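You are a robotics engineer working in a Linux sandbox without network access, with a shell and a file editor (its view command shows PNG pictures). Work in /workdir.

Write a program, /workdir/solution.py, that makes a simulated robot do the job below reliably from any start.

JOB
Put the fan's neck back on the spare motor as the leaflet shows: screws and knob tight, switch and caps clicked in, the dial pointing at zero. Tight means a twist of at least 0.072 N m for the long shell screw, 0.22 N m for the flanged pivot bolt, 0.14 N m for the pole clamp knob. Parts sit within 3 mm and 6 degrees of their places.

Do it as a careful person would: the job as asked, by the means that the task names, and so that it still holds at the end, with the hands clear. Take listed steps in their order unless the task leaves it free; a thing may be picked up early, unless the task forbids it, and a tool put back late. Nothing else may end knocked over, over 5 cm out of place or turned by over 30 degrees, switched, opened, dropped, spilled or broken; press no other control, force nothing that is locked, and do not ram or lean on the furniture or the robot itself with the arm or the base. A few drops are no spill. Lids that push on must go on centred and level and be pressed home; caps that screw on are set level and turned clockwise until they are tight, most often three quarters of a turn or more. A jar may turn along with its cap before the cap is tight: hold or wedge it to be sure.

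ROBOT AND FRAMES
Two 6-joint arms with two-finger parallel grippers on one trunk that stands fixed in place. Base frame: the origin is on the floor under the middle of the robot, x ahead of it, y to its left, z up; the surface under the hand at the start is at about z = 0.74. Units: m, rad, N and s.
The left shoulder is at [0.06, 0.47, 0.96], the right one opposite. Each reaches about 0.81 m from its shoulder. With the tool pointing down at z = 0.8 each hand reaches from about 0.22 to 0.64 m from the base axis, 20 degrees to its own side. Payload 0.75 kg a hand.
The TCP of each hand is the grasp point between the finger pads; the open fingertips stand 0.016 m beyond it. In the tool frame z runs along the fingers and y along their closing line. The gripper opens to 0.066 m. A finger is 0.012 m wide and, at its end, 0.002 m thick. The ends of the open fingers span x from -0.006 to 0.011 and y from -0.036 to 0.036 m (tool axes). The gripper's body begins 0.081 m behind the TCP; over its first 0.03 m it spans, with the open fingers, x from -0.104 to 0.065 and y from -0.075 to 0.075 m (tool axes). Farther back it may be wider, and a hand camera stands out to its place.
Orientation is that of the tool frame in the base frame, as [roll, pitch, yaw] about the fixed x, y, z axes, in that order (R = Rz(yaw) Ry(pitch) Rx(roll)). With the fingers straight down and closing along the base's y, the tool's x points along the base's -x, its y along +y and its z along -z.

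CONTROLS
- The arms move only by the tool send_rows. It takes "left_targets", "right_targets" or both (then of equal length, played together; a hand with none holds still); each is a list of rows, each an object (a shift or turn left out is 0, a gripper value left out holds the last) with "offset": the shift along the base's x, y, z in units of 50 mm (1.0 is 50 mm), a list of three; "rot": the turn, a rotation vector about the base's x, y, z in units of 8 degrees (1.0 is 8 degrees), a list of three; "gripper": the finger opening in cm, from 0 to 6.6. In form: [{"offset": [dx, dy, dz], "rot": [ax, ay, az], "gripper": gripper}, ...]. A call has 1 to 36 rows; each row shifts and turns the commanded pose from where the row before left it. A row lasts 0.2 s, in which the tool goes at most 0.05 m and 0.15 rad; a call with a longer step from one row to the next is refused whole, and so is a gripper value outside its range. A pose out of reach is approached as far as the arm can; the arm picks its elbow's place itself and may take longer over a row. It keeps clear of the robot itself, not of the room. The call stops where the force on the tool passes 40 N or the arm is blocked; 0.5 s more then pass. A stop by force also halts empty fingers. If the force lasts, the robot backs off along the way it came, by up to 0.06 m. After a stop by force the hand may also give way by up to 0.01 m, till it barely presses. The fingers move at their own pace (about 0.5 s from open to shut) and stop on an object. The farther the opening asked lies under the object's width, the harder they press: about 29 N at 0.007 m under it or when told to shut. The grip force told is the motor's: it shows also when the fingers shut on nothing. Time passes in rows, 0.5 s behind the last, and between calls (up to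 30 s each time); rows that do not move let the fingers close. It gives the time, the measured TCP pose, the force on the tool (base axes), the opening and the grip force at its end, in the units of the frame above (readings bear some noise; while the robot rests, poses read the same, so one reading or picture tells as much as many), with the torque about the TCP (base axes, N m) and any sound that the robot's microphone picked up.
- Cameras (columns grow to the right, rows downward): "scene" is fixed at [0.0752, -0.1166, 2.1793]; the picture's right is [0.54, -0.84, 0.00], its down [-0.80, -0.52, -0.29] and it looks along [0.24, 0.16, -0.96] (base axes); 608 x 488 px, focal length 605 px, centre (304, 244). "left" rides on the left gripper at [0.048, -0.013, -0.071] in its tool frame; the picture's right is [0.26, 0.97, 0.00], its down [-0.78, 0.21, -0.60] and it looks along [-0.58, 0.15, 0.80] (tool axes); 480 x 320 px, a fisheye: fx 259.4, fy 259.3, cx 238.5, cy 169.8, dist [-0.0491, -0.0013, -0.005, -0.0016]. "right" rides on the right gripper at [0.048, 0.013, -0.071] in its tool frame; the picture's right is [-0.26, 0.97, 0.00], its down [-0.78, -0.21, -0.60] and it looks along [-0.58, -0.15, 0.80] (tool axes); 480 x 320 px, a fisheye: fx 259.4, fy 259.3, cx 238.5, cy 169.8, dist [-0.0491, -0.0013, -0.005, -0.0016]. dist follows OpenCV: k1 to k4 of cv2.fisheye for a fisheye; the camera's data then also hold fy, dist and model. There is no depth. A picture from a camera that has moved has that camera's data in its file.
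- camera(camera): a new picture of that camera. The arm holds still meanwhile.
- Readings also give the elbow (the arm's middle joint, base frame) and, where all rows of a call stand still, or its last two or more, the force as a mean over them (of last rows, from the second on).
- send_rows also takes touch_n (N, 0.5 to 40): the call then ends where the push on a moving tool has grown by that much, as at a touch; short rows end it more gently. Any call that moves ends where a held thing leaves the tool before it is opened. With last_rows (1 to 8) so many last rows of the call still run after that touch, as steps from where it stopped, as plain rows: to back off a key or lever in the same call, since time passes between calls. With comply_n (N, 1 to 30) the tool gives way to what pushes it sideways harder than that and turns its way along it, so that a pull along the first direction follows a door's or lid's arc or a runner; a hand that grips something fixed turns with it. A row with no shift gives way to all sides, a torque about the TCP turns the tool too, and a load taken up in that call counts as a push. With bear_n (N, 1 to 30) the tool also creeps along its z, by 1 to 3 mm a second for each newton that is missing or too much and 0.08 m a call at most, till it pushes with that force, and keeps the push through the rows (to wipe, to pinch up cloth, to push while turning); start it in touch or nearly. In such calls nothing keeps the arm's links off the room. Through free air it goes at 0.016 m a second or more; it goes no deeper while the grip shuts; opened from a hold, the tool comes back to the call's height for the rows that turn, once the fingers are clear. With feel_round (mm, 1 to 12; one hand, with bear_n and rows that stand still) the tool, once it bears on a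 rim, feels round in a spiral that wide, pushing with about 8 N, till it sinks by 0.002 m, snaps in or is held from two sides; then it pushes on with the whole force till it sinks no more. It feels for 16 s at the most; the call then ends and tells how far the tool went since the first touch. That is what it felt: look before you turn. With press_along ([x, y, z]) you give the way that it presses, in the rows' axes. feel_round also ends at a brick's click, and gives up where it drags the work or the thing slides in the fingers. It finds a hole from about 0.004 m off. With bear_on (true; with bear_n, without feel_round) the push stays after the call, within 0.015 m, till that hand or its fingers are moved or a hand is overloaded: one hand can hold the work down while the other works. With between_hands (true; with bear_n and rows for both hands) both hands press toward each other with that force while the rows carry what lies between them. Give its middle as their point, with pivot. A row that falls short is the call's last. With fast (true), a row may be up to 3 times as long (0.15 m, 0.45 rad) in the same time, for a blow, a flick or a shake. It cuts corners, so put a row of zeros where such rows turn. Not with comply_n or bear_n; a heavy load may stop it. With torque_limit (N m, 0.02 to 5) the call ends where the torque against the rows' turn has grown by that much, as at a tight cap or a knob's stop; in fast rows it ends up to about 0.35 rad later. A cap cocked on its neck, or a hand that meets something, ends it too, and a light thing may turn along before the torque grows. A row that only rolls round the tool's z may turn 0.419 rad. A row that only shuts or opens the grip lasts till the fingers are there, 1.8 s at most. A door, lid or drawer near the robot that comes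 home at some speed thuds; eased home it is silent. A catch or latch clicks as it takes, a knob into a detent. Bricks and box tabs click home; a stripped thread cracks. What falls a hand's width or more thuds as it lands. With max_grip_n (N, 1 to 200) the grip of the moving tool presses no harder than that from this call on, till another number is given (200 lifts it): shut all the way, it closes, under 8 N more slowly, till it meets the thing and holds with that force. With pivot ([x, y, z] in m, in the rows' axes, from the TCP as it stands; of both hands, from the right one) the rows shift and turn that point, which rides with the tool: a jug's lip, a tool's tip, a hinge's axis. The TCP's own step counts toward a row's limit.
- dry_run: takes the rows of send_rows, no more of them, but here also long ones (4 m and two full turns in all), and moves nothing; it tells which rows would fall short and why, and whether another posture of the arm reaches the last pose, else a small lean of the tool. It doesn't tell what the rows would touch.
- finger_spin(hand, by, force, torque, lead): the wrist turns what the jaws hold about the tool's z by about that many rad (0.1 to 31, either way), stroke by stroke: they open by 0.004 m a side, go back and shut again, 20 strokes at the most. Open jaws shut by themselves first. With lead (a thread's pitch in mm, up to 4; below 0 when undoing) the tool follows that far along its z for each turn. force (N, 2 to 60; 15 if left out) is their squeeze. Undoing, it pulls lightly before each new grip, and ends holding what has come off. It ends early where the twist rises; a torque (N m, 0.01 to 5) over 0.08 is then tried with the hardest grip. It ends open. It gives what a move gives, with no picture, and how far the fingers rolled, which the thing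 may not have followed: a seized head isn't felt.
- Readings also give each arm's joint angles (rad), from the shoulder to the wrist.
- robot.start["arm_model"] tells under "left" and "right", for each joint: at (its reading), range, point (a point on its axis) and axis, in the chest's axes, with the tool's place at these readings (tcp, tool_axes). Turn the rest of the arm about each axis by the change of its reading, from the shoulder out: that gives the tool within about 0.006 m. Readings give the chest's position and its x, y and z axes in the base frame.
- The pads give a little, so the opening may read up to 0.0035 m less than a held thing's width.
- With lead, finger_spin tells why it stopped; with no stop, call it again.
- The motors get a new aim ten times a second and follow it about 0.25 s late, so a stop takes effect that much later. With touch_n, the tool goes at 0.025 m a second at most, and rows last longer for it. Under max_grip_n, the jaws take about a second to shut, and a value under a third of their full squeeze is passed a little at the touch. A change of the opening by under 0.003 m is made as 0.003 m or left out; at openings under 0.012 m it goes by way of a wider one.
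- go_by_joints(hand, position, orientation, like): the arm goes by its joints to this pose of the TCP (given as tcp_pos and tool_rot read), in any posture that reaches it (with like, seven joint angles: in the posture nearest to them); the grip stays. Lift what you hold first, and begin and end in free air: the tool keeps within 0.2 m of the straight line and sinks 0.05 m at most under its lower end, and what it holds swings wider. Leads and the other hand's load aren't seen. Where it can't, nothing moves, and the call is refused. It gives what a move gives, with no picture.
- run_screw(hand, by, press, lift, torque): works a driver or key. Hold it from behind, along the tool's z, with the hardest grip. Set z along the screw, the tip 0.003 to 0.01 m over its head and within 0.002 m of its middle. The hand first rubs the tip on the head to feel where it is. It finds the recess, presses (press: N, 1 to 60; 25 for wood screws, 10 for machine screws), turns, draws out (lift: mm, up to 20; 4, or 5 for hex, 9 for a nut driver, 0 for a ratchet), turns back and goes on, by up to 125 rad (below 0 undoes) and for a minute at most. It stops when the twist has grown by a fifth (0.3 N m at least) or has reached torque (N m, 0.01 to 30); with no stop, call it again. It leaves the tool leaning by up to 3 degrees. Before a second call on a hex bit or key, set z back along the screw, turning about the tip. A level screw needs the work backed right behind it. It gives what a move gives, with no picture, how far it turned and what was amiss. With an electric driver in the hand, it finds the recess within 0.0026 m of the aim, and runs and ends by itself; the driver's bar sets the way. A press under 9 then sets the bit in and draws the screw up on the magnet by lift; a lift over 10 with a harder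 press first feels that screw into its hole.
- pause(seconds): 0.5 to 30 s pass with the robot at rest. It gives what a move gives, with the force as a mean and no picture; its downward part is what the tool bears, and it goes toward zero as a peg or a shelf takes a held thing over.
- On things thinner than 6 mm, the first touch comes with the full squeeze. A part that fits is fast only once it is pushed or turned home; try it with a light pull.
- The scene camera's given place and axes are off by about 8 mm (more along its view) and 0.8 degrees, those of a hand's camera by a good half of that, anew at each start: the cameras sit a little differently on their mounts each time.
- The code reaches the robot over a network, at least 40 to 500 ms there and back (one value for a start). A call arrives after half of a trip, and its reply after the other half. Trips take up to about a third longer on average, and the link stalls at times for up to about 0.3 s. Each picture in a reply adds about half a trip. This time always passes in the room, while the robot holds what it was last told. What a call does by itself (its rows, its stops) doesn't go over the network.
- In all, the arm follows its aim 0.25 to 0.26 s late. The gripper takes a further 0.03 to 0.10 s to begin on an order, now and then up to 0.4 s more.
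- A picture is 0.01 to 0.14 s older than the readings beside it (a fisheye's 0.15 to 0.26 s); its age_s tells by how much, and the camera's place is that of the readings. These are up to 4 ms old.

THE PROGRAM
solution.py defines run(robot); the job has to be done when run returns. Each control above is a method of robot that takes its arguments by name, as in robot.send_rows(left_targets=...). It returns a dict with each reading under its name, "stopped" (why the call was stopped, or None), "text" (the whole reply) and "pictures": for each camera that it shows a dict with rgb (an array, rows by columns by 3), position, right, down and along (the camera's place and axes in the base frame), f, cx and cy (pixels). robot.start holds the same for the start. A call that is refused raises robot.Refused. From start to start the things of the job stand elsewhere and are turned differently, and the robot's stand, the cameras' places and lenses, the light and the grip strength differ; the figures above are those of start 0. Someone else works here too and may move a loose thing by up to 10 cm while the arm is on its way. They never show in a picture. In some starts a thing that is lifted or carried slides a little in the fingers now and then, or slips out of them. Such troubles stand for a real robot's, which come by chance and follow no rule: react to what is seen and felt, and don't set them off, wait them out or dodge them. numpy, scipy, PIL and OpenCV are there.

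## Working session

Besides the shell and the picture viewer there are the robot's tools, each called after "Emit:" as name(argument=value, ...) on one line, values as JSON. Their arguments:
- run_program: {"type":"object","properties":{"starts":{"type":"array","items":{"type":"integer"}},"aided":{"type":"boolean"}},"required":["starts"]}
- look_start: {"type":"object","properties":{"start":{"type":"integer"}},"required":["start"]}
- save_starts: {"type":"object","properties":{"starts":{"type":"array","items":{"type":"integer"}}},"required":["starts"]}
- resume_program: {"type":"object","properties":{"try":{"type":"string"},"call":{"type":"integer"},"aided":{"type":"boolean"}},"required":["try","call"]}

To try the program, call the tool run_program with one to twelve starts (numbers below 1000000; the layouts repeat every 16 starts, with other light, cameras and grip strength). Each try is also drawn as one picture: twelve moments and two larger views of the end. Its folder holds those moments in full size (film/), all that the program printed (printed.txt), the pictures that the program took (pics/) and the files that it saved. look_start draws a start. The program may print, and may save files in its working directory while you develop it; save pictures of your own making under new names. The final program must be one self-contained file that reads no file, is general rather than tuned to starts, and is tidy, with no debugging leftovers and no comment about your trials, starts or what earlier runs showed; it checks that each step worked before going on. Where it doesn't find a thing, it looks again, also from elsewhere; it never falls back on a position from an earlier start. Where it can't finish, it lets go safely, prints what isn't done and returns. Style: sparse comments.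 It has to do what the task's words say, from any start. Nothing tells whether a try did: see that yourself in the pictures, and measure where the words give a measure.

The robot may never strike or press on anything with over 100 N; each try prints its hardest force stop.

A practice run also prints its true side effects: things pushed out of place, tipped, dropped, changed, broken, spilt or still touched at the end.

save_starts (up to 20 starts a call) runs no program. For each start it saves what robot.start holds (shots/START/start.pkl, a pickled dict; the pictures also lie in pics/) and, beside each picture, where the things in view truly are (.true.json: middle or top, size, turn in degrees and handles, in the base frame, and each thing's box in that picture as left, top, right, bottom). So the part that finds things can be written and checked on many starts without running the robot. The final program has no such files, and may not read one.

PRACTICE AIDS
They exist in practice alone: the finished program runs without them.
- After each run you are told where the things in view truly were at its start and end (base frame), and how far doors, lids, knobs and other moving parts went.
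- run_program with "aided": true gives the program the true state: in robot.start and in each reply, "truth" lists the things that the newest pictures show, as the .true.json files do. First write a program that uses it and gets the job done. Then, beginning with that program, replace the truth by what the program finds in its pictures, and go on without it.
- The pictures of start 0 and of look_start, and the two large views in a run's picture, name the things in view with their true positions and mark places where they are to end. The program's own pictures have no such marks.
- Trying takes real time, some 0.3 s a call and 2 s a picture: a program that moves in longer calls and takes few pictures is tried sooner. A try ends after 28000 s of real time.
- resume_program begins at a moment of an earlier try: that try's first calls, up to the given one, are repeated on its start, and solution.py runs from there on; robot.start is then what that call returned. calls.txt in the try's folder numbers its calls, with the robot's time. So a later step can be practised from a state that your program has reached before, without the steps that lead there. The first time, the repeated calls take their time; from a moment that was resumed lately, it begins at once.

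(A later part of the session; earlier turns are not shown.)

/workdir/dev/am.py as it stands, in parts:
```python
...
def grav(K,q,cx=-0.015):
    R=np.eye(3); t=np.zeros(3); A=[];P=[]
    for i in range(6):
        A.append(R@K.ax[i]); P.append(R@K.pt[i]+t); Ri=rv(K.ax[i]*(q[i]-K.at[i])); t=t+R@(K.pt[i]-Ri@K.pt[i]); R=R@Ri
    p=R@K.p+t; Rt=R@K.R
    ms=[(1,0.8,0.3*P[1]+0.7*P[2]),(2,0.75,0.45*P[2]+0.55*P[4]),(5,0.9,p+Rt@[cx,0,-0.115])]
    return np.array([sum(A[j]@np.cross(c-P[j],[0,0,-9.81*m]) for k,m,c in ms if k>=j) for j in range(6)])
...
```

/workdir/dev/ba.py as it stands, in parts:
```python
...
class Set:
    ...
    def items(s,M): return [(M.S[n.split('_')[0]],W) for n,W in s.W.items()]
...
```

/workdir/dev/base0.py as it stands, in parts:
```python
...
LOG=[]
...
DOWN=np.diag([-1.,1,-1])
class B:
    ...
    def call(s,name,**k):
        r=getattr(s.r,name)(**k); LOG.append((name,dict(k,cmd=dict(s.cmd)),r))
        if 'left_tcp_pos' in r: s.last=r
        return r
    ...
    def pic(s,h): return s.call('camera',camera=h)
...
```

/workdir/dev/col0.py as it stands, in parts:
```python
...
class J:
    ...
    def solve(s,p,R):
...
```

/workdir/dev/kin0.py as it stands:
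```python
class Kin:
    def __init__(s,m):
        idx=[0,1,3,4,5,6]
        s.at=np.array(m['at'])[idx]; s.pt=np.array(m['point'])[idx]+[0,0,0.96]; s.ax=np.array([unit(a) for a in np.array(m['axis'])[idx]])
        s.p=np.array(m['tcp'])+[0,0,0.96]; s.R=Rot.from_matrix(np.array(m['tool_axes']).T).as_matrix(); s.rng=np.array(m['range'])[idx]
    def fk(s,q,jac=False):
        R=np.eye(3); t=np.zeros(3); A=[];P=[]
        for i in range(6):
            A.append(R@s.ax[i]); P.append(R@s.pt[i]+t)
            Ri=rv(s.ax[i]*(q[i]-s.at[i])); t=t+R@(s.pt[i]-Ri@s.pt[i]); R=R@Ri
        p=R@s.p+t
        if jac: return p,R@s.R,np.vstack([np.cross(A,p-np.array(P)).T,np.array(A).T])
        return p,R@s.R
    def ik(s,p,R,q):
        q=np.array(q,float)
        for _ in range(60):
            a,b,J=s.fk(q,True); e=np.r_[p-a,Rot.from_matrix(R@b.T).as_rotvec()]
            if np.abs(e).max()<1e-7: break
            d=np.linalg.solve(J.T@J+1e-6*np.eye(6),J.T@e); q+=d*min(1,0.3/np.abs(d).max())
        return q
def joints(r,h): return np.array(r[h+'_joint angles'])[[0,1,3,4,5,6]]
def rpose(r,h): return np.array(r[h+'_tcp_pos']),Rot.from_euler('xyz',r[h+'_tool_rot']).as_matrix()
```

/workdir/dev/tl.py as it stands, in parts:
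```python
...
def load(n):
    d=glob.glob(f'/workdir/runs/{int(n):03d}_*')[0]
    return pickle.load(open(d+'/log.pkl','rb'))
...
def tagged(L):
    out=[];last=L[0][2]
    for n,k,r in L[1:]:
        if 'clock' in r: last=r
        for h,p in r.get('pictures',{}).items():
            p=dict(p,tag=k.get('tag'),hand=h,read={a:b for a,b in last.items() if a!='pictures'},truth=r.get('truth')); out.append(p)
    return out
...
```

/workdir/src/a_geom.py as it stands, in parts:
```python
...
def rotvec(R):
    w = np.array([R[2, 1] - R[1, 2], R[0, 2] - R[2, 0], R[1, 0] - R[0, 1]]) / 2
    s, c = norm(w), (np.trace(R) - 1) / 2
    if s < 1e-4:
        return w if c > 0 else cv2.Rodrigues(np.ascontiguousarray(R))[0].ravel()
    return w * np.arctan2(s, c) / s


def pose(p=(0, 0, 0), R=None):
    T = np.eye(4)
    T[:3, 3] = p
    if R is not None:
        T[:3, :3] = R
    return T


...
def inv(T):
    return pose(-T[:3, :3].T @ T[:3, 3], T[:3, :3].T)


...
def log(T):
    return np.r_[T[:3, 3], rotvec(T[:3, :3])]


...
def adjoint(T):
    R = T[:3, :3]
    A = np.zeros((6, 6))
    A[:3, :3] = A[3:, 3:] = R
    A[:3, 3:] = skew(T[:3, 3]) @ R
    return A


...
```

```bash
cd /workdir/dev; export OMP_NUM_THREADS=1 OPENBLAS_NUM_THREADS=1; cat > am3.py <<'E'
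from vis0 import *
np.set_printoptions(linewidth=200,suppress=True,precision=2)
D=pickle.load(open('am.pkl','rb'))
one=np.ones(6)
B=lambda d:adjoint(inv(d['told'])@pose([0.45,0,0.8]))
for key,S in D.items():
    print(key,len(S), 'mount told sd',np.std([log(inv(d['tool'])@d['told']) for d in S],0)*1000)
    for name,F in (('off',lambda d:[d['J']]),('base3',lambda d:[d['J'],B(d)*[1,1,1,0,0,0]]),('base6',lambda d:[d['J'],B(d)]),('b3+lin',lambda d:[d['J'],B(d)*[1,1,1,0,0,0],d['J']*d['g']]),('b3+sgn',lambda d:[d['J'],B(d)*[1,1,1,0,0,0],d['J']*np.tanh(d['g']/0.03)]),('b3+lag',lambda d:[d['J'],B(d)*[1,1,1,0,0,0],d['J']*np.tanh((d['qc']-d['q'])/0.002)])):
        A=np.vstack([np.hstack([np.eye(6)]+F(d)) for d in S]); e=np.concatenate([d['e'] for d in S]); w0=w=np.tile([1,1,1,.2,.2,.2],len(S))*3000
        for _ in range(6):
            x=np.linalg.solve(A.T@(A*w[:,None]**2)+np.diag(np.r_[one[:3]/.004**2,one[:3]/.01**2,np.ones(A.shape[1]-6)/0.04**2]),A.T@(e*w*w)); r=(e-A@x).reshape(-1,6); w=w0/np.repeat(np.sqrt(1+((r*w0[:6])**2).mean(1)/4),6)
        print('  %9s'%name,np.median(np.abs(r),0)*1480, np.round(x*1000).astype(int).reshape(-1,6).tolist() if name!='off' else '')
E
python am3.py
```

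```text
(0, 'left') 35 mount told sd [0.31 0.29 0.15 0.93 0.86 0.52]
        off [0.8  0.69 0.85 1.99 1.6  1.05] 
      base3 [0.37 0.31 0.44 1.79 1.7  0.85] [[2, -3, 0, 8, -10, -3], [-3, 1, -5, 15, -11, -67], [-3, 1, -2, 0, 0, 0]]
      base6 [0.33 0.39 0.33 1.15 1.31 0.9 ] [[2, -3, 0, 9, -10, -3], [-1, 9, -5, 14, -14, -66], [-2, 1, 3, -4, -4, 1]]
     b3+lin [0.33 0.34 0.42 1.67 1.52 0.96] [[2, -3, -1, 9, -10, -3], [-3, 1, -4, 15, -11, -66], [-3, 1, -2, 0, 0, 0], [0, 0, 0, -3, 1, 1]]
     b3+sgn [0.36 0.31 0.45 1.67 1.57 0.86] [[2, -3, -1, 8, -10, -3], [-3, 1, -2, 15, -11, -67], [-3, 1, -2, 0, 0, 0], [0, 1, -2, 0, 0, 1]]
     b3+lag [0.34 0.34 0.39 1.72 1.96 0.87] [[2, -3, 0, 8, -10, -3], [-3, 1, -5, 15, -11, -66], [-3, 1, -1, 0, 0, 0], [0, 0, 0, 0, 0, 0]]
(0, 'right') 26 mount told sd [0.55 0.29 0.12 0.71 1.   0.59]
        off [0.57 0.78 0.56 1.81 3.34 1.45] 
      base3 [0.42 0.48 0.44 1.73 4.07 1.8 ] [[2, 0, 2, -4, 1, 1], [0, 0, -11, 3, -1, 20], [-2, 1, -2, 0, 0, 0]]
      base6 [0.24 0.21 0.28 0.85 0.97 1.02] [[2, 0, 2, -5, -1, 1], [1, -5, -11, -7, -1, 24], [-4, 1, -4, 3, 11, -1]]
     b3+lin [0.33 0.57 0.56 2.34 3.05 1.7 ] [[3, 1, 1, -5, 2, 1], [-1, 17, -23, 3, -8, 20], [-3, 1, 1, 0, 0, 0], [0, -2, 5, 10, -11, -3]]
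     b3+sgn [0.41 0.44 0.44 2.16 3.48 1.87] [[3, 1, 2, -5, 3, 2], [0, 0, -5, 3, -1, 20], [-2, 1, -2, 0, 0, 0], [0, 0, -5, 2, -2, 8]]
     b3+lag [0.42 0.5  0.41 1.9  3.96 1.72] [[3, 0, 2, -4, 3, 2], [1, 1, -8, 3, -2, 21], [-2, 0, -1, 0, 0, 0], [-1, 0, 3, 2, 2, 0]]
(11, 'left') 30 mount told sd [0.31 0.26 0.2  1.   1.1  0.54]
        off [1.53 1.11 1.04 1.7  2.73 1.66] 
      base3 [0.27 0.25 0.26 1.28 1.18 0.7 ] [[0, -2, -5, 0, -2, 3], [12, 5, -9, -45, -29, -40], [-8, -3, -2, 0, 0, 0]]
      base6 [0.23 0.23 0.24 1.46 0.93 0.77] [[0, -2, -5, 0, -2, 2], [9, 5, -10, -44, -28, -41], [-9, -4, -2, 0, -2, -3]]
     b3+lin [0.24 0.22 0.27 1.14 1.1  0.9 ] [[0, -2, -6, 0, -2, 3], [12, 2, -10, -45, -28, -40], [-8, -3, -3, 0, 0, 0], [0, 0, 0, -4, -3, -14]]
     b3+sgn [0.27 0.22 0.27 1.16 0.97 0.63] [[0, -2, -6, 0, -1, 3], [12, 2, -5, -45, -29, -40], [-8, -3, -2, 0, 0, 0], [0, 2, -5, -1, -1, -7]]
     b3+lag [0.25 0.19 0.29 1.29 1.27 0.57] [[0, -2, -5, 0, -2, 2], [12, 4, -9, -45, -29, -40], [-8, -3, -2, 0, 0, 0], [0, 0, 0, 1, 0, 0]]
(11, 'right') 12 mount told sd [0.29 0.49 0.21 0.67 0.8  0.73]
        off [1.48 0.66 0.98 1.58 2.21 1.06] 
      base3 [0.17 0.2  0.27 1.07 0.68 0.35] [[1, -5, 1, 2, 5, 4], [5, 1, -1, -9, 42, 3], [9, 0, -1, 0, 0, 0]]
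      base6 [0.14 0.24 0.23 1.23 0.93 0.58] [[1, -5, 1, 2, 5, 4], [1, 3, -1, -8, 41, 2], [8, 2, 0, 1, -2, 4]]
     b3+lin [0.15 0.21 0.21 0.94 0.68 0.87] [[0, -5, 0, 3, 5, 4], [5, 0, -4, -9, 42, 3], [10, 1, -2, 0, 0, 0], [0, 0, 1, -8, -6, 3]]
     b3+sgn [0.17 0.2  0.25 1.15 0.58 0.72] [[1, -5, 1, 2, 5, 4], [5, 0, -1, -9, 42, 2], [9, 0, -2, 0, 0, 0], [0, 0, -1, 0, 0, 8]]
     b3+lag [0.2  0.12 0.22 1.06 0.53 0.64] [[1, -5, 0, 2, 6, 5], [5, 1, 2, -9, 42, 2], [9, 0, -2, 0, 0, 0], [0, 0, 2, 1, 1, 1]]
(7, 'left') 36 mount told sd [0.32 0.3  0.21 0.9  0.7  0.71]
        off [1.01 0.8  0.69 0.98 3.08 2.03] 
      base3 [0.35 0.48 0.5  1.13 2.33 1.49] [[-1, 3, -6, -11, 5, 2], [21, 6, 2, -67, -11, 43], [-1, -3, 2, 0, 0, 0]]
      base6 [0.33 0.34 0.26 1.01 1.33 0.9 ] [[-1, 4, -6, -11, 6, 1], [12, 3, 0, -62, -6, 40], [-4, -6, -1, 3, -3, -8]]
     b3+lin [0.3  0.46 0.44 1.21 2.34 1.1 ] [[-1, 3, -6, -11, 5, 1], [21, -3, -7, -67, -7, 42], [-1, -3, 0, 0, 0, 0], [0, 0, 3, 4, 2, -1]]
     b3+sgn [0.31 0.47 0.49 1.29 2.29 1.43] [[-1, 3, -6, -11, 5, 2], [22, 3, 1, -67, -11, 44], [-1, -3, 2, 0, 0, 0], [0, 3, 1, 0, 0, -6]]
     b3+lag [0.36 0.48 0.5  1.01 2.37 0.94] [[-1, 3, -6, -11, 5, 1], [21, 6, 2, -67, -11, 43], [-1, -3, 2, 0, 0, 0], [0, 0, 0, 1, 1, 0]]
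(7, 'right') 18 mount told sd [0.46 0.49 0.27 0.73 0.79 0.7 ]
        off [2.23 1.07 1.21 3.2  3.01 2.04] 
      base3 [0.22 0.28 0.24 1.24 0.9  0.54] [[7, -5, -3, -4, 0, -6], [-10, -1, -3, 36, -56, -43], [-12, -3, -2, 0, 0, 0]]
      base6 [0.22 0.29 0.26 1.29 1.23 0.49] [[7, -5, -3, -4, 0, -6], [-4, 2, -3, 36, -56, -43], [-9, -5, 0, 2, -2, -6]]
     b3+lin [0.21 0.31 0.21 1.08 0.66 0.9 ] [[7, -5, -4, -3, 0, -6], [-10, -2, -5, 36, -55, -43], [-12, -3, -2, 0, 0, 0], [0, 0, 1, -8, -5, -5]]
     b3+sgn [0.2  0.29 0.26 1.17 0.86 0.78] [[7, -5, -4, -3, 0, -6], [-10, -1, -2, 36, -56, -43], [-12, -3, -2, 0, 0, 0], [0, -1, -2, -1, -1, -3]]
     b3+lag [0.17 0.21 0.24 1.19 1.22 0.83] [[7, -5, -3, -4, 1, -5], [-10, -1, -3, 36, -56, -44], [-12, -3, -1, 0, 0, 0], [1, 0, 1, 1, 1, 1]]
```

```bash
cd /workdir/dev
export OMP_NUM_THREADS=1 OPENBLAS_NUM_THREADS=1; cat e2.py; python - <<'E'
from am import *
np.set_printoptions(linewidth=200,suppress=True,precision=1)
L=ld(4,0); m=L[0][2]['arm_model']['left']; print(m); K=Kin(m); print({k:v for k,v in L[0][2]['pictures']['left'].items() if k!='rgb'})
print(L[3][2]['text'])
for n,k,r in L[1:46]:
    if 'clock' not in r: continue
    q=K.ik(*rpose(r,'left'),joints(r,'left')); qc=K.ik(*k['cmd']['left'],q)
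    print(n[:4],len(k.get('left_targets',[])),r['clock'],'qc',qc*1000,'lag',(qc-q)*1000,r['left_contact_force'])
E
```

```text
def main(b):
    for h,p0 in (('right',[0.45,0.0,1.0]),):
        b.move('left',[0.35,0.45,1.0],DOWN)
        K=Kin(b.r.start['arm_model'][h])
        b.move(h,p0,DOWN)
        q0=K.ik(*b.cmd[h],joints(b.last,h))
        t0=time.time()
        def go(dq,**k):
            r=b.move(h,*K.fk(q0+dq),**k)
        for a in [0.05,0.052,0.054,0.056,0.058,0.06,0.05,0.04,0.035,0.03,0.025,0.02,0.018,0.016,0.014,0.0,-0.05,0,0.05,0,-0.05,-0.049,-0.051,-0.052,-0.053]:
            go(a*np.array([1,-1,-1,1,1,1]))
            if a in(0.06,0.0): b.call('pause',seconds=1); b.call('pause',seconds=3)
        print('real',time.time()-t0)
        rng=np.random.default_rng(0)
        for p in ([0.45,0.0,1.0],[0.3,-0.25,0.85],[0.3,0.0,0.85],[0.42,0.14,0.9]):
            b.move(h,p,DOWN); q0=K.ik(*b.cmd[h],joints(b.last,h))
            for i in range(14): go(rng.uniform(-0.04,0.04,6))
        print('real',time.time()-t0)
{'at': [0.92415, 0.36966, 0.0, 1.213, 0.00262, 1.57586, 0.91926], 'range': [[-3.05433, 3.05433], [-1.81514, 1.22173], [0.0, 0.0], [0.03491, 3.10669], [-3.05433, 3.05433], [-1.8326, 2.19911], [-3.05433, 3.05433]], 'point': [[0.06, 0.47, -0.048], [0.06, 0.47, 0.0], [0.06, 0.47, 0.0], [0.1588, 0.3392, 0.2582], [0.2793, 0.1796, 0.2559], [0.3395, 0.0998, 0.2547], [0.3382, 0.101, 0.15]], 'axis': [[0.0, 0.0, -1.0], [0.7981, 0.6026, 0.0], [0.0, 0.0, 0.0], [0.7981, 0.6026, 0.0], [-0.6025, 0.798, 0.0118], [0.798, 0.6026, -0.0026], [0.0122, -0.0119, 0.9999]], 'slides': [False, False, False, False, False, False, False], 'tcp': [0.3372, 0.1022, 0.055], 'tool_axes': [[-0.9999, 0.0039, 0.0115], [0.004, 0.9999, 0.0118], [-0.0114, 0.0119, -0.9999]]}
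{'position': array([0.3, 0.1, 1.1]), 'right': array([-0.3,  1. ,  0. ]), 'down': array([0.8, 0.2, 0.6]), 'along': array([ 0.6,  0.2, -0.8]), 'f': 259.4, 'cx': 238.5, 'cy': 169.8, 'fy': 259.3, 'dist': array([-0., -0., -0., -0.]), 'model': 'fisheye', 'age_s': 0.221}
clock: 5.3
left_tcp_pos: [0.3491, 0.4494, 1.0035]
left_tool_rot: [-3.129, -0.005, -3.137]
left_contact_force: [9.8, -1.1, 2.2]
left_ft_torque: [0.17, 0.27, -0.02]
left_width: 0.066
left_finger_force: 0.1
left_joint angles: [0.063, -0.204, 0.0, 1.986, 0.012, 1.365, 0.065]
left_elbow: [0.0571, 0.47, 1.266]
right_tcp_pos: [0.3468, -0.0693, 1.0387]
right_tool_rot: [3.087, -0.013, -3.114]
right_contact_force: [12.1, 14.8, 5.4]
right_ft_torque: [-0.22, 0.03, 0.0]
right_width: 0.066
right_finger_force: 0.1
right_joint angles: [0.932, 0.466, 0.0, 0.981, 0.044, 1.662, 0.909]
right_elbow: [0.172, -0.319, 1.201]
right joints allow a turn about the tool's z of: [2.094, -3.84]
chest position: [0.0001, -0.0001, 0.96]
chest axes: [[1.0, 0.0, 0.0], [0.0, 1.0, 0.0], [0.0, 0.0, 1.0]]
send 8 2.2 qc [  69.  -202.3 1995.5    0.1 1349.3   68. ] lag [  5.6   1.9  11.4 -11.1 -17.6   3.3] [9.8, 0.5, 3.0]
send 0 4.0 qc [  69.  -202.3 1995.5    0.1 1349.3   68. ] lag [  6.6   2.4   9.9 -13.2 -16.4   4.7] [9.6, -1.1, 3.1]
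send 0 5.3 qc [  69.  -202.3 1995.5    0.1 1349.3   68. ] lag [  6.6   2.6   9.3 -13.2 -16.1   4.7] [9.8, -1.1, 2.2]
send 0 6.1 qc [  69.  -202.3 1995.5    0.1 1349.3   68. ] lag [  6.6   3.    8.9 -13.2 -16.1   4.7] [8.3, -1.0, 1.2]
send 0 6.9 qc [  69.  -202.3 1995.5    0.1 1349.3   68. ] lag [  6.6   3.3   8.6 -13.2 -16.1   4.7] [7.6, -0.3, 2.4]
send 0 7.7 qc [  69.  -202.3 1995.5    0.1 1349.3   68. ] lag [  6.6   3.2   8.4 -13.2 -15.7   4.7] [7.7, -1.1, 2.3]
send 0 8.5 qc [  69.  -202.3 1995.5    0.1 1349.3   68. ] lag [  6.9   3.4   7.5 -13.2 -15.1   5. ] [8.6, -0.8, 1.7]
send 0 9.3 qc [  69.  -202.3 1995.5    0.1 1349.3   68. ] lag [  6.9   3.4   7.5 -13.2 -15.1   5. ] [7.6, -0.5, 1.2]
paus 0 10.9 qc [  69.  -202.3 1995.5    0.1 1349.3   68. ] lag [  6.9   3.8   7.1 -13.2 -15.1   5. ] [7.2, -1.1, 1.7]
paus 0 14.5 qc [  69.  -202.3 1995.5    0.1 1349.3   68. ] lag [  6.7   5.7   5.2 -13.  -13.1   4.8] [5.5, -1.0, 0.5]
send 0 15.3 qc [  69.  -202.3 1995.5    0.1 1349.3   68. ] lag [  6.7   5.7   5.2 -13.  -13.1   4.8] [5.8, 0.1, 0.5]
send 0 16.1 qc [  69.  -202.3 1995.5    0.1 1349.3   68. ] lag [  6.7   5.7   5.2 -13.  -13.1   4.8] [5.3, -0.1, 0.0]
send 0 16.9 qc [  69.  -202.3 1995.5    0.1 1349.3   68. ] lag [  6.7   6.    4.9 -13.  -13.1   4.8] [6.3, -0.5, 0.0]
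send 0 17.9 qc [  69.  -202.3 1995.5    0.1 1349.3   68. ] lag [  6.7   6.    4.9 -13.  -13.1   4.8] [5.2, -0.6, 0.4]
send 0 18.7 qc [  69.  -202.3 1995.5    0.1 1349.3   68. ] lag [  6.7   6.    4.9 -13.  -13.1   4.8] [5.5, -0.2, -0.6]
send 0 19.5 qc [  69.  -202.3 1995.5    0.1 1349.3   68. ] lag [  6.7   6.    4.9 -13.  -13.1   4.8] [4.6, -0.8, -0.2]
send 0 20.3 qc [  69.  -202.3 1995.5    0.1 1349.3   68. ] lag [  6.7   6.4   4.8 -13.  -13.4   4.8] [4.4, -0.9, 0.7]
send 0 21.1 qc [  69.  -202.3 1995.5    0.1 1349.3   68. ] lag [  6.7   6.4   4.8 -13.  -13.4   4.8] [4.6, -0.7, 0.8]
send 0 21.9 qc [  69.  -202.3 1995.5    0.1 1349.3   68. ] lag [  6.7   6.4   4.8 -13.  -13.4   4.8] [4.5, -0.4, -0.1]
send 0 22.7 qc [  69.  -202.3 1995.5    0.1 1349.3   68. ] lag [  6.7   6.4   4.8 -13.  -13.4   4.8] [4.6, -0.6, 0.3]
paus 0 24.3 qc [  69.  -202.3 1995.5    0.1 1349.3   68. ] lag [  6.7   6.4   4.8 -13.  -13.4   4.8] [3.7, -0.8, 0.1]
paus 0 27.9 qc [  69.  -202.3 1995.5    0.1 1349.3   68. ] lag [  6.3   7.6   4.7 -13.  -13.5   3.4] [3.0, -0.1, -0.3]
send 0 28.9 qc [  69.  -202.3 1995.5    0.1 1349.3   68. ] lag [  7.7   7.7   4.6 -15.  -13.3   5.2] [3.4, 0.2, -0.1]
send 0 29.9 qc [  69.  -202.3 1995.5    0.1 1349.3   68. ] lag [  7.7   7.8   4.9 -15.  -13.7   5.2] [3.5, -0.7, -0.1]
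paus 0 31.5 qc [  69.  -202.3 1995.5    0.1 1349.3   68. ] lag [  7.7   7.8   4.9 -15.  -13.7   5.2] [2.9, -0.8, 0.1]
paus 0 35.1 qc [  69.  -202.3 1995.5    0.1 1349.3   68. ] lag [  7.6   8.2   4.8 -15.  -14.    5.1] [3.3, -0.2, -0.6]
send 0 36.1 qc [  69.  -202.3 1995.5    0.1 1349.3   68. ] lag [  7.6   8.2   4.8 -15.  -14.    5.1] [2.9, -1.4, 0.0]
send 0 37.1 qc [  69.  -202.3 1995.5    0.1 1349.3   68. ] lag [  7.6   8.2   5.1 -15.  -14.4   5.1] [3.2, 0.0, -0.5]
paus 0 38.7 qc [  69.  -202.3 1995.5    0.1 1349.3   68. ] lag [  7.6   8.2   5.1 -15.  -14.4   5.1] [2.1, -0.7, -1.0]
paus 0 42.3 qc [  69.  -202.3 1995.5    0.1 1349.3   68. ] lag [  7.5   9.6   4.1 -14.9 -12.7   5. ] [2.5, -0.9, -0.7]
send 0 43.3 qc [  69.  -202.3 1995.5    0.1 1349.3   68. ] lag [  7.5   9.6   4.1 -14.9 -12.7   5. ] [2.7, -0.3, -1.5]
send 0 44.1 qc [  69.  -202.3 1995.5    0.1 1349.3   68. ] lag [  7.5   9.6   4.1 -14.9 -12.7   5. ] [2.7, -0.5, -0.9]
send 0 44.9 qc [  69.  -202.3 1995.5    0.1 1349.3   68. ] lag [  7.5   9.6   4.1 -14.9 -12.7   5. ] [3.0, -0.6, -0.4]
send 0 45.7 qc [  69.  -202.3 1995.5    0.1 1349.3   68. ] lag [  7.5   9.7   4.3 -14.9 -13.1   5. ] [2.4, -0.7, -0.5]
send 0 46.6 qc [  69.  -202.3 1995.5    0.1 1349.3   68. ] lag [  7.5  10.    4.  -14.9 -13.1   5. ] [2.4, 0.3, -0.5]
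send 0 47.8 qc [  69.  -202.3 1995.5    0.1 1349.3   68. ] lag [  7.5  10.    4.  -14.9 -13.1   5. ] [1.5, -1.3, -0.2]
send 0 48.9 qc [  69.  -202.3 1995.5    0.1 1349.3   68. ] lag [  7.5  10.    4.  -14.9 -13.1   5. ] [2.6, -0.3, -0.4]
send 0 49.9 qc [  69.  -202.3 1995.5    0.1 1349.3   68. ] lag [  7.2  10.    4.  -14.9 -13.1   4.7] [2.2, -0.4, -0.4]
send 0 50.7 qc [  69.  -202.3 1995.5    0.1 1349.3   68. ] lag [  7.2  10.    4.  -14.9 -13.1   4.7] [2.0, 0.6, 0.2]
send 0 51.5 qc [  69.  -202.3 1995.5    0.1 1349.3   68. ] lag [  7.2  10.    4.  -14.9 -13.1   4.7] [1.4, 0.3, 0.3]
send 0 52.3 qc [  69.  -202.3 1995.5    0.1 1349.3   68. ] lag [  7.2  10.    4.  -14.9 -13.1   4.7] [1.7, -0.3, -0.7]
send 0 53.1 qc [  69.  -202.3 1995.5    0.1 1349.3   68. ] lag [  7.2  10.    4.  -14.9 -13.1   4.7] [2.5, 0.4, -0.2]
send 0 53.9 qc [  69.  -202.3 1995.5    0.1 1349.3   68. ] lag [  7.2  10.    4.  -14.9 -13.1   4.7] [1.3, 0.1, 0.0]
send 0 54.7 qc [  69.  -202.3 1995.5    0.1 1349.3   68. ] lag [  7.2  10.    4.  -14.9 -13.1   4.7] [1.2, 0.0, 0.1]
send 0 55.8 qc [  69.  -202.3 1995.5    0.1 1349.3   68. ] lag [  7.2  10.1   4.3 -14.9 -13.4   4.7] [1.6, -0.2, -0.3]
```

```bash
cd /workdir/dev; export OMP_NUM_THREADS=1 OPENBLAS_NUM_THREADS=1; python - <<'E'
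from am import *
np.set_printoptions(linewidth=200,suppress=True,precision=1)
L=ld(4,0); h='right'; m=L[0][2]['arm_model'][h]; K=Kin(m); q0=None
for n,k,r in L[2:30]:
    q=K.ik(*rpose(r,h),joints(r,h)); qc=K.ik(*k['cmd'][h],q); q0=qc if q0 is None else q0
    J=K.fk(q,True)[2]
    print(n[:1],r['clock'],'a',round((qc-q0)[0]*1000),'q',(q-q0)*1000*[1,-1,-1,1,1,1],'tau',np.round(J.T@np.r_[r[h+'_contact_force'],r[h+'_ft_torque']]*[1,-1,-1,1,1,1],2).tolist())
# stiffness by regression on the tours
np.set_printoptions(precision=2)
for run,st in ((4,0),(4,16),(5,0),(5,7),(5,11)):
  L=ld(run,st)
  for h in ('left','right'):
    K=Kin(L[0][2]['arm_model'][h]); X=[];Y=[];Js=[];G=[]
    for n,k,r in L[1:]:
        if h+'_targets' not in k: continue
        q=K.ik(*rpose(r,h),joints(r,h)); qc=K.ik(*k['cmd'][h],q); p,R,J=K.fk(q,True); X.append(qc-q); Y.append(-J.T@np.r_[r[h+'_contact_force'],r[h+'_ft_torque']]); G.append(grav(K,q))
    if len(X)<10: continue
    X,Y,G=map(np.array,(X,Y,G)); o=[]
    for j in range(6):
        A=np.stack([Y[:,j],G[:,j],Y[:,j]*0+1],1); c=np.linalg.lstsq(A,X[:,j],rcond=1e-6)[0]; o.append('Kp %.0f g %.1f c %.1f sd %.1f|'%(1/c[0],c[1]*1000,c[2]*1000,np.std(A@c-X[:,j])*1000))
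    print(run,st,h[0],*o)
E
```

```text
s 4.0 a 0 q [ -5.3 -65.7 288.5  -2.2 228.6  -7.7] tau [0.32, 0.71, -0.34, 0.05, 1.38, 0.0]
s 5.3 a 50 q [  53.6  391.4 -496.3   44.2 -139.7   31. ] tau [-0.6, 0.96, 4.55, -0.26, -3.65, 0.0]
s 6.1 a 52 q [  54.2  394.7 -501.7   43.6 -139.8   36.5] tau [-0.41, 0.24, 4.44, -0.18, -4.1, -0.01]
s 6.9 a 54 q [  58.7  396.5 -502.4   43.4 -134.    41.1] tau [-0.1, -2.44, -1.09, -0.13, -0.54, -0.0]
s 7.7 a 56 q [  60.5  396.5 -498.8   44.3 -128.4   43.3] tau [-0.35, -2.91, -1.27, -0.27, -0.62, 0.03]
s 8.5 a 58 q [  62.2  401.2 -497.9   50.2 -127.3   46. ] tau [-0.63, -1.61, 0.97, -0.36, -1.73, -0.03]
s 9.3 a 60 q [  64.3  402.9 -498.    50.1 -125.8   48.1] tau [-0.31, -2.8, -0.84, -0.26, -1.0, 0.0]
p 10.9 a 60 q [  64.4  403.1 -496.    50.7 -124.4   48.4] tau [-0.4, -2.32, -0.58, -0.29, -0.96, -0.07]
p 14.5 a 60 q [  65.1  404.6 -494.2   50.3 -123.9   49.1] tau [0.32, -1.63, 0.3, 0.04, -1.4, 0.0]
s 15.3 a 50 q [  56.6  405.5 -496.8   49.3 -135.    40. ] tau [-0.08, 1.33, 3.63, 0.19, -2.5, -0.0]
s 16.1 a 40 q [  46.   404.4 -505.1   36.2 -140.4   37.4] tau [-0.04, 2.09, 2.17, 0.16, -0.65, 0.02]
s 16.9 a 35 q [  39.6  401.  -512.1   35.4 -147.7   29.6] tau [0.28, -0.87, -2.89, 0.16, 2.04, -0.02]
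s 17.9 a 30 q [  29.7  395.8 -511.9   30.9 -151.    19. ] tau [-0.33, 0.83, -0.66, -0.06, 0.98, -0.01]
s 18.7 a 25 q [  28.9  391.5 -515.9   26.2 -156.6   17.5] tau [0.4, 1.63, 1.07, 0.26, 0.12, 0.01]
s 19.5 a 20 q [  23.6  385.8 -519.1   17.6 -159.5   15.3] tau [0.22, 1.92, 1.4, 0.21, -0.04, 0.01]
s 20.3 a 18 q [  22.   382.9 -518.4   17.6 -161.7   15.7] tau [0.3, 1.6, 1.08, 0.23, 0.09, 0.04]
s 21.1 a 16 q [  18.5  382.  -525.9   15.6 -169.2   12.9] tau [0.18, 1.81, 1.13, 0.16, 0.17, -0.03]
s 21.9 a 14 q [  14.4  377.6 -524.7   16.  -169.5    8.8] tau [0.1, 1.73, 0.97, 0.16, 0.19, 0.02]
s 22.7 a 0 q [  -0.6  357.5 -529.     0.5 -178.2    2.9] tau [0.04, 2.0, 1.29, 0.17, 0.1, 0.02]
p 24.3 a 0 q [  -1.8  354.5 -528.1    0.8 -177.4    1.8] tau [0.22, 1.49, 0.86, 0.18, 0.21, -0.02]
p 27.9 a 0 q [  -1.5  354.  -529.6    0.8 -179.4    2. ] tau [-0.28, 1.64, 0.65, -0.01, 0.44, -0.02]
s 28.9 a -50 q [ -61.7  306.7 -587.3  -43.8 -239.6  -44.6] tau [0.1, 1.93, 1.26, 0.13, 0.05, 0.02]
s 29.9 a 0 q [   0.8  331.  -547.3   -6.3 -186.7   -6.2] tau [-0.11, -2.13, -0.58, -0.14, -0.81, -0.01]
p 31.5 a 0 q [   0.1  333.6 -546.5   -5.1 -184.9   -7.9] tau [-0.6, -2.24, -0.62, -0.36, -0.84, -0.02]
p 35.1 a 0 q [   0.3  333.4 -542.2   -4.5 -182.9   -6.6] tau [-0.15, -2.13, -0.54, -0.16, -0.82, -0.05]
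s 36.1 a 50 q [  54.3  392.  -507.7   40.7 -136.9   38.2] tau [-0.07, -2.46, -0.65, -0.17, -0.97, 0.01]
s 37.1 a 0 q [  -1.4  360.4 -536.8    2.1 -181.8   -2. ] tau [-0.31, 1.94, 1.28, -0.05, 0.08, 0.02]
p 38.7 a 0 q [  -2.2  362.6 -543.5    2.1 -186.2   -2.7] tau [0.04, 1.84, 1.33, 0.11, -0.04, 0.0]
4 0 r Kp -123 g 0.0 c -6.3 sd 28.7| Kp 268 g 30.8 c 174.1 sd 137.0| Kp -50 g -620.9 c 1649.0 sd 270.9| Kp 58 g -52.2 c 5.9 sd 4.4| Kp 42 g -1630.6 c 334.7 sd 181.4| Kp 16 g 1316.2 c -2.6 sd 28.1|
4 16 r Kp -47 g 0.0 c -7.0 sd 27.9| Kp -4434 g 31.8 c 179.1 sd 141.7| Kp -606 g -623.0 c 1631.5 sd 292.8| Kp 63 g -83.6 c 9.2 sd 5.2| Kp 84 g -1817.3 c 354.0 sd 191.1| Kp 12 g 1246.5 c -3.6 sd 27.5|
5 0 l Kp 276 g 0.0 c 1.1 sd 7.8| Kp 171 g -0.5 c 8.0 sd 13.3| Kp 1057 g 0.7 c 1.4 sd 16.3| Kp 67 g 103.1 c -1.0 sd 19.0| Kp -34734 g 45.8 c -25.8 sd 21.3| Kp -12 g 6786.1 c -13.6 sd 16.0|
5 0 r Kp 704 g 0.0 c 8.1 sd 6.7| Kp 412 g 0.8 c 0.6 sd 9.5| Kp 333 g 14.5 c -61.2 sd 15.1| Kp 343 g 103.4 c -10.9 sd 10.6| Kp -561 g -13.1 c -4.0 sd 14.6| Kp 7 g 4528.3 c 8.6 sd 10.9|
5 7 l Kp -844 g 0.0 c 0.8 sd 7.4| Kp 176 g -0.6 c 5.6 sd 13.8| Kp 709 g -2.8 c 11.3 sd 15.2| Kp 959 g 79.8 c -2.2 sd 16.1| Kp -499 g 70.0 c -22.2 sd 19.5| Kp 59 g 4029.2 c -9.1 sd 15.7|
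5 7 r Kp -1340 g 0.0 c 7.5 sd 6.9| Kp -794 g 0.3 c 3.8 sd 10.8| Kp 269 g 17.1 c -67.2 sd 11.4| Kp 53 g 100.0 c -16.9 sd 13.4| Kp -234 g 23.7 c -13.4 sd 9.7| Kp -14 g 3950.8 c 8.3 sd 14.8|
5 11 l Kp 366 g 0.0 c 0.9 sd 6.5| Kp 285 g 0.4 c -4.4 sd 12.9| Kp 762 g -3.5 c 9.0 sd 13.1| Kp 1632 g 83.5 c -2.0 sd 14.1| Kp -515 g 55.4 c -16.3 sd 17.0| Kp 22 g 3949.1 c -4.7 sd 11.7|
5 11 r Kp 203 g 0.0 c 12.1 sd 6.1| Kp 291 g 1.8 c -6.8 sd 8.5| Kp 194 g 20.7 c -85.0 sd 15.5| Kp 411 g 83.3 c -16.6 sd 9.9| Kp -716 g 25.1 c -14.2 sd 13.8| Kp 36 g 4586.7 c 13.2 sd 9.2|
```

```bash
cd /workdir/dev; export OMP_NUM_THREADS=1 OPENBLAS_NUM_THREADS=1; cat > fr.py <<'E'
from am import *
np.set_printoptions(linewidth=200,suppress=True,precision=1)
for run,st in ((5,0),(5,7),(5,11)):
  L=ld(run,st)
  for h in ('left','right'):
    K=Kin(L[0][2]['arm_model'][h]); A=[];A2=[];Y=[]; 
    for n,k,r in L[1:]:
        if h+'_targets' not in k: continue
        rows=k[h+'_targets']
        if len(rows)<5 or np.abs(rows[-1]['offset']).max()>1e-6: continue
        q=K.ik(*rpose(r,h),joints(r,h)); pc,Rc=k['cmd'][h]; qc=K.ik(pc,Rc,q); p,R,J=K.fk(q,True); Ji=np.linalg.inv(J)
        v=Ji@np.r_[np.array(rows[-3]['offset'])*.05,np.array(rows[-3]['rot'])*8*DEG]; g=grav(K,q)
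        tau=-J.T@np.r_[r[h+'_contact_force'],r[h+'_ft_torque']]
        O=np.hstack([Ji[:,:3],Ji[:,3:]@R])
        A.append(np.hstack([O,np.diag(np.tanh(v/0.003)),np.diag(g)])); A2.append(np.hstack([O,np.diag(tau),np.diag(g)])); Y.append(qc-q)
    Y=np.concatenate(Y); print(st,h,len(Y)//6,'start',np.array(L[0][2][h+'_tcp_pos'])*1000,rotvec(np.diag([-1.,1,-1]).T@rpose(L[0][2],h)[1])*1000)
    for M in (A,A2):
        M=np.vstack(M); x=np.linalg.solve(M.T@M+1e-2*np.eye(18),M.T@Y); print('   ',x*1000,'sd',np.std((Y-M@x).reshape(-1,6),0)*1000)
print(ld(5,0)[30][2].get('pictures',{}).keys(), [repr(p['position'].tolist())+repr(p['right'].tolist()) for p in tagged(ld(5,0))[:2]])
E
python fr.py
```

```text
0 left 27 start [ 337.   102.2 1014.9] [-12.6  12.    3.7]
    [ -0.    0.1  -9.  -17.3  14.8  -0.2   1.3  12.8   6.9   1.7   3.8   2.5   0.   -2.6  -1.  -21.  -11.8   0.4] sd [2.8 3.4 5.3 2.8 3.5 2.5]
    [ -1.4   0.1  -8.5 -16.8  14.7   1.7   0.    2.7   2.3  10.8  -0.8  12.    0.   -1.   -2.7 -16.5 -20.7   0.7] sd [ 3.3 10.5  4.8  2.8  4.5  3.2]
0 right 21 start [ 298.6 -189.6 1106.6] [11.6  7.  -3.6]
    [-0.3  2.1 -5.3 12.8 11.6  0.9  1.1 12.2  3.8  1.9  3.1  3.   0.  -2.2 -2.1  8.9  0.9  3. ] sd [4.1 4.6 6.4 2.4 3.6 3.7]
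    [-1.   2.1 -4.9 12.1 11.  -0.1 -0.4  2.5  1.6  1.3 -0.8 -8.3  0.  -0.9 -2.9 10.7 -1.2  3.1] sd [4.  9.8 5.3 2.6 4.9 4.3]
7 left 33 start [ 332.5  118.4 1015.2] [-12.6   8.    3.6]
    [ -1.3   0.4  -7.3 -15.5  12.    2.    0.3  13.9   5.2   1.1   1.7   3.8   0.   -2.2  -2.3 -10.9  -6.   -2.5] sd [3.1 4.5 4.8 2.8 3.5 4.8]
    [ -1.6   0.4  -7.1 -15.5  11.8   2.3   0.1   5.3   1.9   5.4  -0.6   7.9   0.   -1.1  -3.1 -10.1  -5.7  -3.9] sd [ 3.2 11.1  3.4  2.8  3.8  5.8]
7 right 16 start [ 325.6 -135.2 1015.1] [14.6 10.  -3.7]
    [-2.6 -0.5 -7.2 18.3 14.5 -1.5  1.2 11.   4.5  2.1  3.4  0.9  0.  -1.4 -4.2 -9.6 -3.4 -3.6] sd [3.3 5.2 8.2 3.1 5.  4.4]
    [-2.8 -0.6 -7.  18.5 13.6 -2.5 -5.4 -3.6  1.3 17.7  0.1 20.2  0.  -0.9 -4.7 -0.7 -4.3 -2.9] sd [ 3.3 10.3  7.5  2.5  5.9  4.3]
11 left 26 start [ 299.   189.1 1086.3] [-12.6  11.    3.7]
    [ -0.1   0.6  -6.3 -13.5  11.7  -1.7   0.3  12.    6.4   2.1   3.1   4.9   0.   -2.3  -2.1   0.7  -7.4   7.6] sd [2.4 4.6 6.1 2.1 4.4 3.7]
    [ -0.2   0.9  -6.  -12.8  11.7  -2.2   1.2   0.5   1.8   6.8  -1.1  25.1   0.   -1.6  -2.5  -4.   -5.1   1.8] sd [ 2.5 11.7  5.7  2.4  4.6  5.5]
11 right 11 start [ 275.5  -85.8 1074.1] [10.6  5.  -4.6]
    [ -2.1   1.4  -7.   16.6  12.3   2.6  -0.4  15.5   9.3   0.6   3.9   2.2   0.   -1.8  -2.7  -9.2 -13.3   1.9] sd [3.7 3.7 3.8 3.4 3.4 3.3]
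    [ -2.5   1.9  -6.   15.7  12.    2.    1.3   4.5   2.5   0.6  -1.4 -20.    0.   -0.7  -2.4  -8.9 -32.5   1. ] sd [ 3.7 13.5  4.   3.6  3.2  3.6]
dict_keys([]) ['[0.2694, 0.1331, 0.9629][0.271, 0.9586, 0.0874]', '[0.4314, 0.1799, 0.9296][0.2628, 0.9629, -0.0608]']
```

```bash
cd /workdir/dev; cat > e4.py <<'E'
def main(b):
    import builtins
    builtins.print=lambda *a,**k:None
    h='left'
    def tag(t): LOG[-1][1]['tag']=t
    def rel(t,d,n=1,hold=0,**k):
        b.call('send_rows',left_targets=[{'offset':list(np.array(d)/50/n)}]*n+[{'offset':[0,0,0]}]*hold,**k); tag((t,d))
        b.cmd[h]=(b.cmd[h][0]+np.array(d)/1000,b.cmd[h][1])
    def joint(h,p,R):
        b.call('go_by_joints',hand=h,position=list(p),orientation=list(Rot.from_matrix(R).as_euler('xyz'))); b.cmd[h]=(np.array(p,float),R); tag(('joint',p))
    joint('right',[0.3,-0.4,1.0],DOWN)
    joint(h,[0.42,0.14,0.90],DOWN)
    for i in range(3): rel('zero',[0,0,0])
    for i in range(6): rel('up',[0,0,30]); rel('down',[0,0,-30])
    for i in range(6): rel('up',[0,0,30],10); rel('slow',[0,0,-30],10)
    for i in range(8): rel('tiny',[0,0.02,0])
    for i in range(4): rel('tiny10',[0,0.02,0],10)
    for ax in np.eye(3)[[1,0,2]]:
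        for sg in (-1,1):
            for i in range(12): rel('step',list(ax*sg*0.5))
    joint(h,[0.27,0.27,0.86],DOWN)
    for g in (6.6,5,3.5,2,1,0):
        b.call('send_rows',left_targets=[{'gripper':g}]); tag(('grip',g)); b.pic(h); tag(('finger',g))
    rel('near',[0,0,-85],4)
    rel('touch',[0,0,-40],10,touch_n=4); rel('zero',[0,0,0]); b.pic(h); tag('touch'); rel('up',[0,0,40],2); rel('down',[0,0,-30],2)
    rel('plain',[0,0,-10],3)
    for i in range(10):
        rel('press',[0,0,-6],2,2)
        if i%3==0: b.pic(h); tag('press')
        if b.last['stopped']: break
    rel('up',[0,0,100],4)
    joint(h,[0.27,0.27,0.77],DOWN)
    for n in (5,15,28):
        rel('bear',[0,0,0],15,bear_n=n); rel('zero',[0,0,0]); b.pic(h); tag('bear')
    rel('up',[0,0,60],2); rel('down',[0,0,-30],2)
    joint(h,[0.27,0.27,0.95],DOWN)
E
cat base0.py kin0.py e4.py > ../solution.py
```

```text
(no output)
```

Emit:
run_program(starts=[0,16], aided=true)

```text
start 0: the program ran to its end; ended at 158 s after 150 calls; force stops 1, the hardest at 51 N; side effects: none; picture: runs/006_start0/film.png
truly, at the start (base frame, m): toothed tilt ring middle [0.458, -0.153, 0.744], turned -11.0 degrees; lower neck shell middle [0.422, 0.265, 0.757], turned -178.0 degrees; black capacitor middle [0.443, -0.033, 0.755], turned 148.0 degrees; orange terminal block middle [0.651, -0.176, 0.752], turned 129.0 degrees; black pole sleeve middle [0.282, 0.139, 0.756], turned 0.0 degrees; upper neck shell middle [0.369, 0.482, 0.758], turned 23.0 degrees; red fibre washer middle [0.306, -0.096, 0.742], turned -71.0 degrees; rotary speed switch middle [0.507, 0.049, 0.754], turned -71.0 degrees; flanged pivot bolt middle [0.441, 0.069, 0.747], turned 49.0 degrees; grey pivot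 cap middle [0.361, -0.178, 0.747], turned -90.0 degrees; pointer dial middle [0.364, -0.094, 0.751], turned -29.0 degrees; rubber cord bush middle [0.26, -0.222, 0.749], turned -77.0 degrees; pole clamp knob middle [0.555, -0.134, 0.769], turned -90.0 degrees; yellow cross screwdriver middle [0.519, -0.225, 0.848], turned 83.0 degrees
truly, at the end (base frame, m): toothed tilt ring middle [0.458, -0.153, 0.744], turned -11.0 degrees; lower neck shell middle [0.422, 0.265, 0.757], turned -178.0 degrees; black capacitor middle [0.443, -0.033, 0.755], turned 148.0 degrees; orange terminal block middle [0.651, -0.176, 0.752], turned 129.0 degrees; black pole sleeve middle [0.282, 0.139, 0.756], turned 0.0 degrees; upper neck shell middle [0.369, 0.482, 0.758], turned 23.0 degrees; red fibre washer middle [0.306, -0.096, 0.742], turned -71.0 degrees; rotary speed switch middle [0.507, 0.049, 0.754], turned -71.0 degrees; long shell screw middle [0.555, -0.042, 0.766], turned -90.0 degrees; long shell screw middle [0.555, -0.07, 0.766], turned -90.0 degrees; flanged pivot bolt middle [0.441, 0.069, 0.747], turned 49.0 degrees; grey pivot cap middle [0.361, -0.178, 0.747], turned -90.0 degrees; pointer dial middle [0.364, -0.094, 0.751], turned -29.0 degrees; rubber cord bush middle [0.26, -0.222, 0.749], turned -77.0 degrees; pole clamp knob middle [0.555, -0.134, 0.769], turned -90.0 degrees; yellow cross screwdriver middle [0.519, -0.225, 0.848], turned 83.0 degrees

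start 16: the program ran to its end; ended at 160 s after 150 calls; force stops 2, the hardest at 51 N; side effects: none; picture: runs/006_start16/film.png
truly, at the start (base frame, m): toothed tilt ring middle [0.457, -0.153, 0.744], turned -11.0 degrees; lower neck shell middle [0.422, 0.265, 0.757], turned -178.0 degrees; black capacitor middle [0.443, -0.033, 0.755], turned 148.0 degrees; orange terminal block middle [0.651, -0.177, 0.752], turned 129.0 degrees; black pole sleeve middle [0.282, 0.139, 0.756], turned 0.0 degrees; upper neck shell middle [0.369, 0.482, 0.758], turned 23.0 degrees; red fibre washer middle [0.305, -0.096, 0.742], turned -71.0 degrees; rotary speed switch middle [0.507, 0.049, 0.754], turned -71.0 degrees; flanged pivot bolt middle [0.441, 0.069, 0.747], turned 49.0 degrees; grey pivot cap middle [0.361, -0.179, 0.747], turned -90.0 degrees; pointer dial middle [0.364, -0.094, 0.751], turned -29.0 degrees; rubber cord bush middle [0.26, -0.222, 0.749], turned -77.0 degrees; pole clamp knob middle [0.555, -0.134, 0.769], turned -90.0 degrees; yellow cross screwdriver middle [0.519, -0.225, 0.848], turned 83.0 degrees
truly, at the end (base frame, m): toothed tilt ring middle [0.457, -0.153, 0.744], turned -11.0 degrees; lower neck shell middle [0.422, 0.265, 0.757], turned -178.0 degrees; black capacitor middle [0.443, -0.033, 0.755], turned 148.0 degrees; orange terminal block middle [0.651, -0.177, 0.752], turned 129.0 degrees; black pole sleeve middle [0.282, 0.139, 0.756], turned 0.0 degrees; upper neck shell middle [0.369, 0.482, 0.758], turned 23.0 degrees; red fibre washer middle [0.305, -0.096, 0.742], turned -71.0 degrees; rotary speed switch middle [0.507, 0.049, 0.754], turned -71.0 degrees; long shell screw middle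 [0.555, -0.042, 0.766], turned -90.0 degrees; long shell screw middle [0.555, -0.07, 0.766], turned -90.0 degrees; flanged pivot bolt middle [0.441, 0.069, 0.747], turned 49.0 degrees; grey pivot cap middle [0.361, -0.179, 0.747], turned -90.0 degrees; pointer dial middle [0.364, -0.094, 0.751], turned -29.0 degrees; rubber cord bush middle [0.26, -0.222, 0.749], turned -77.0 degrees; pole clamp knob middle [0.555, -0.134, 0.769], turned -90.0 degrees; yellow cross screwdriver middle [0.519, -0.225, 0.848], turned 83.0 degrees
```

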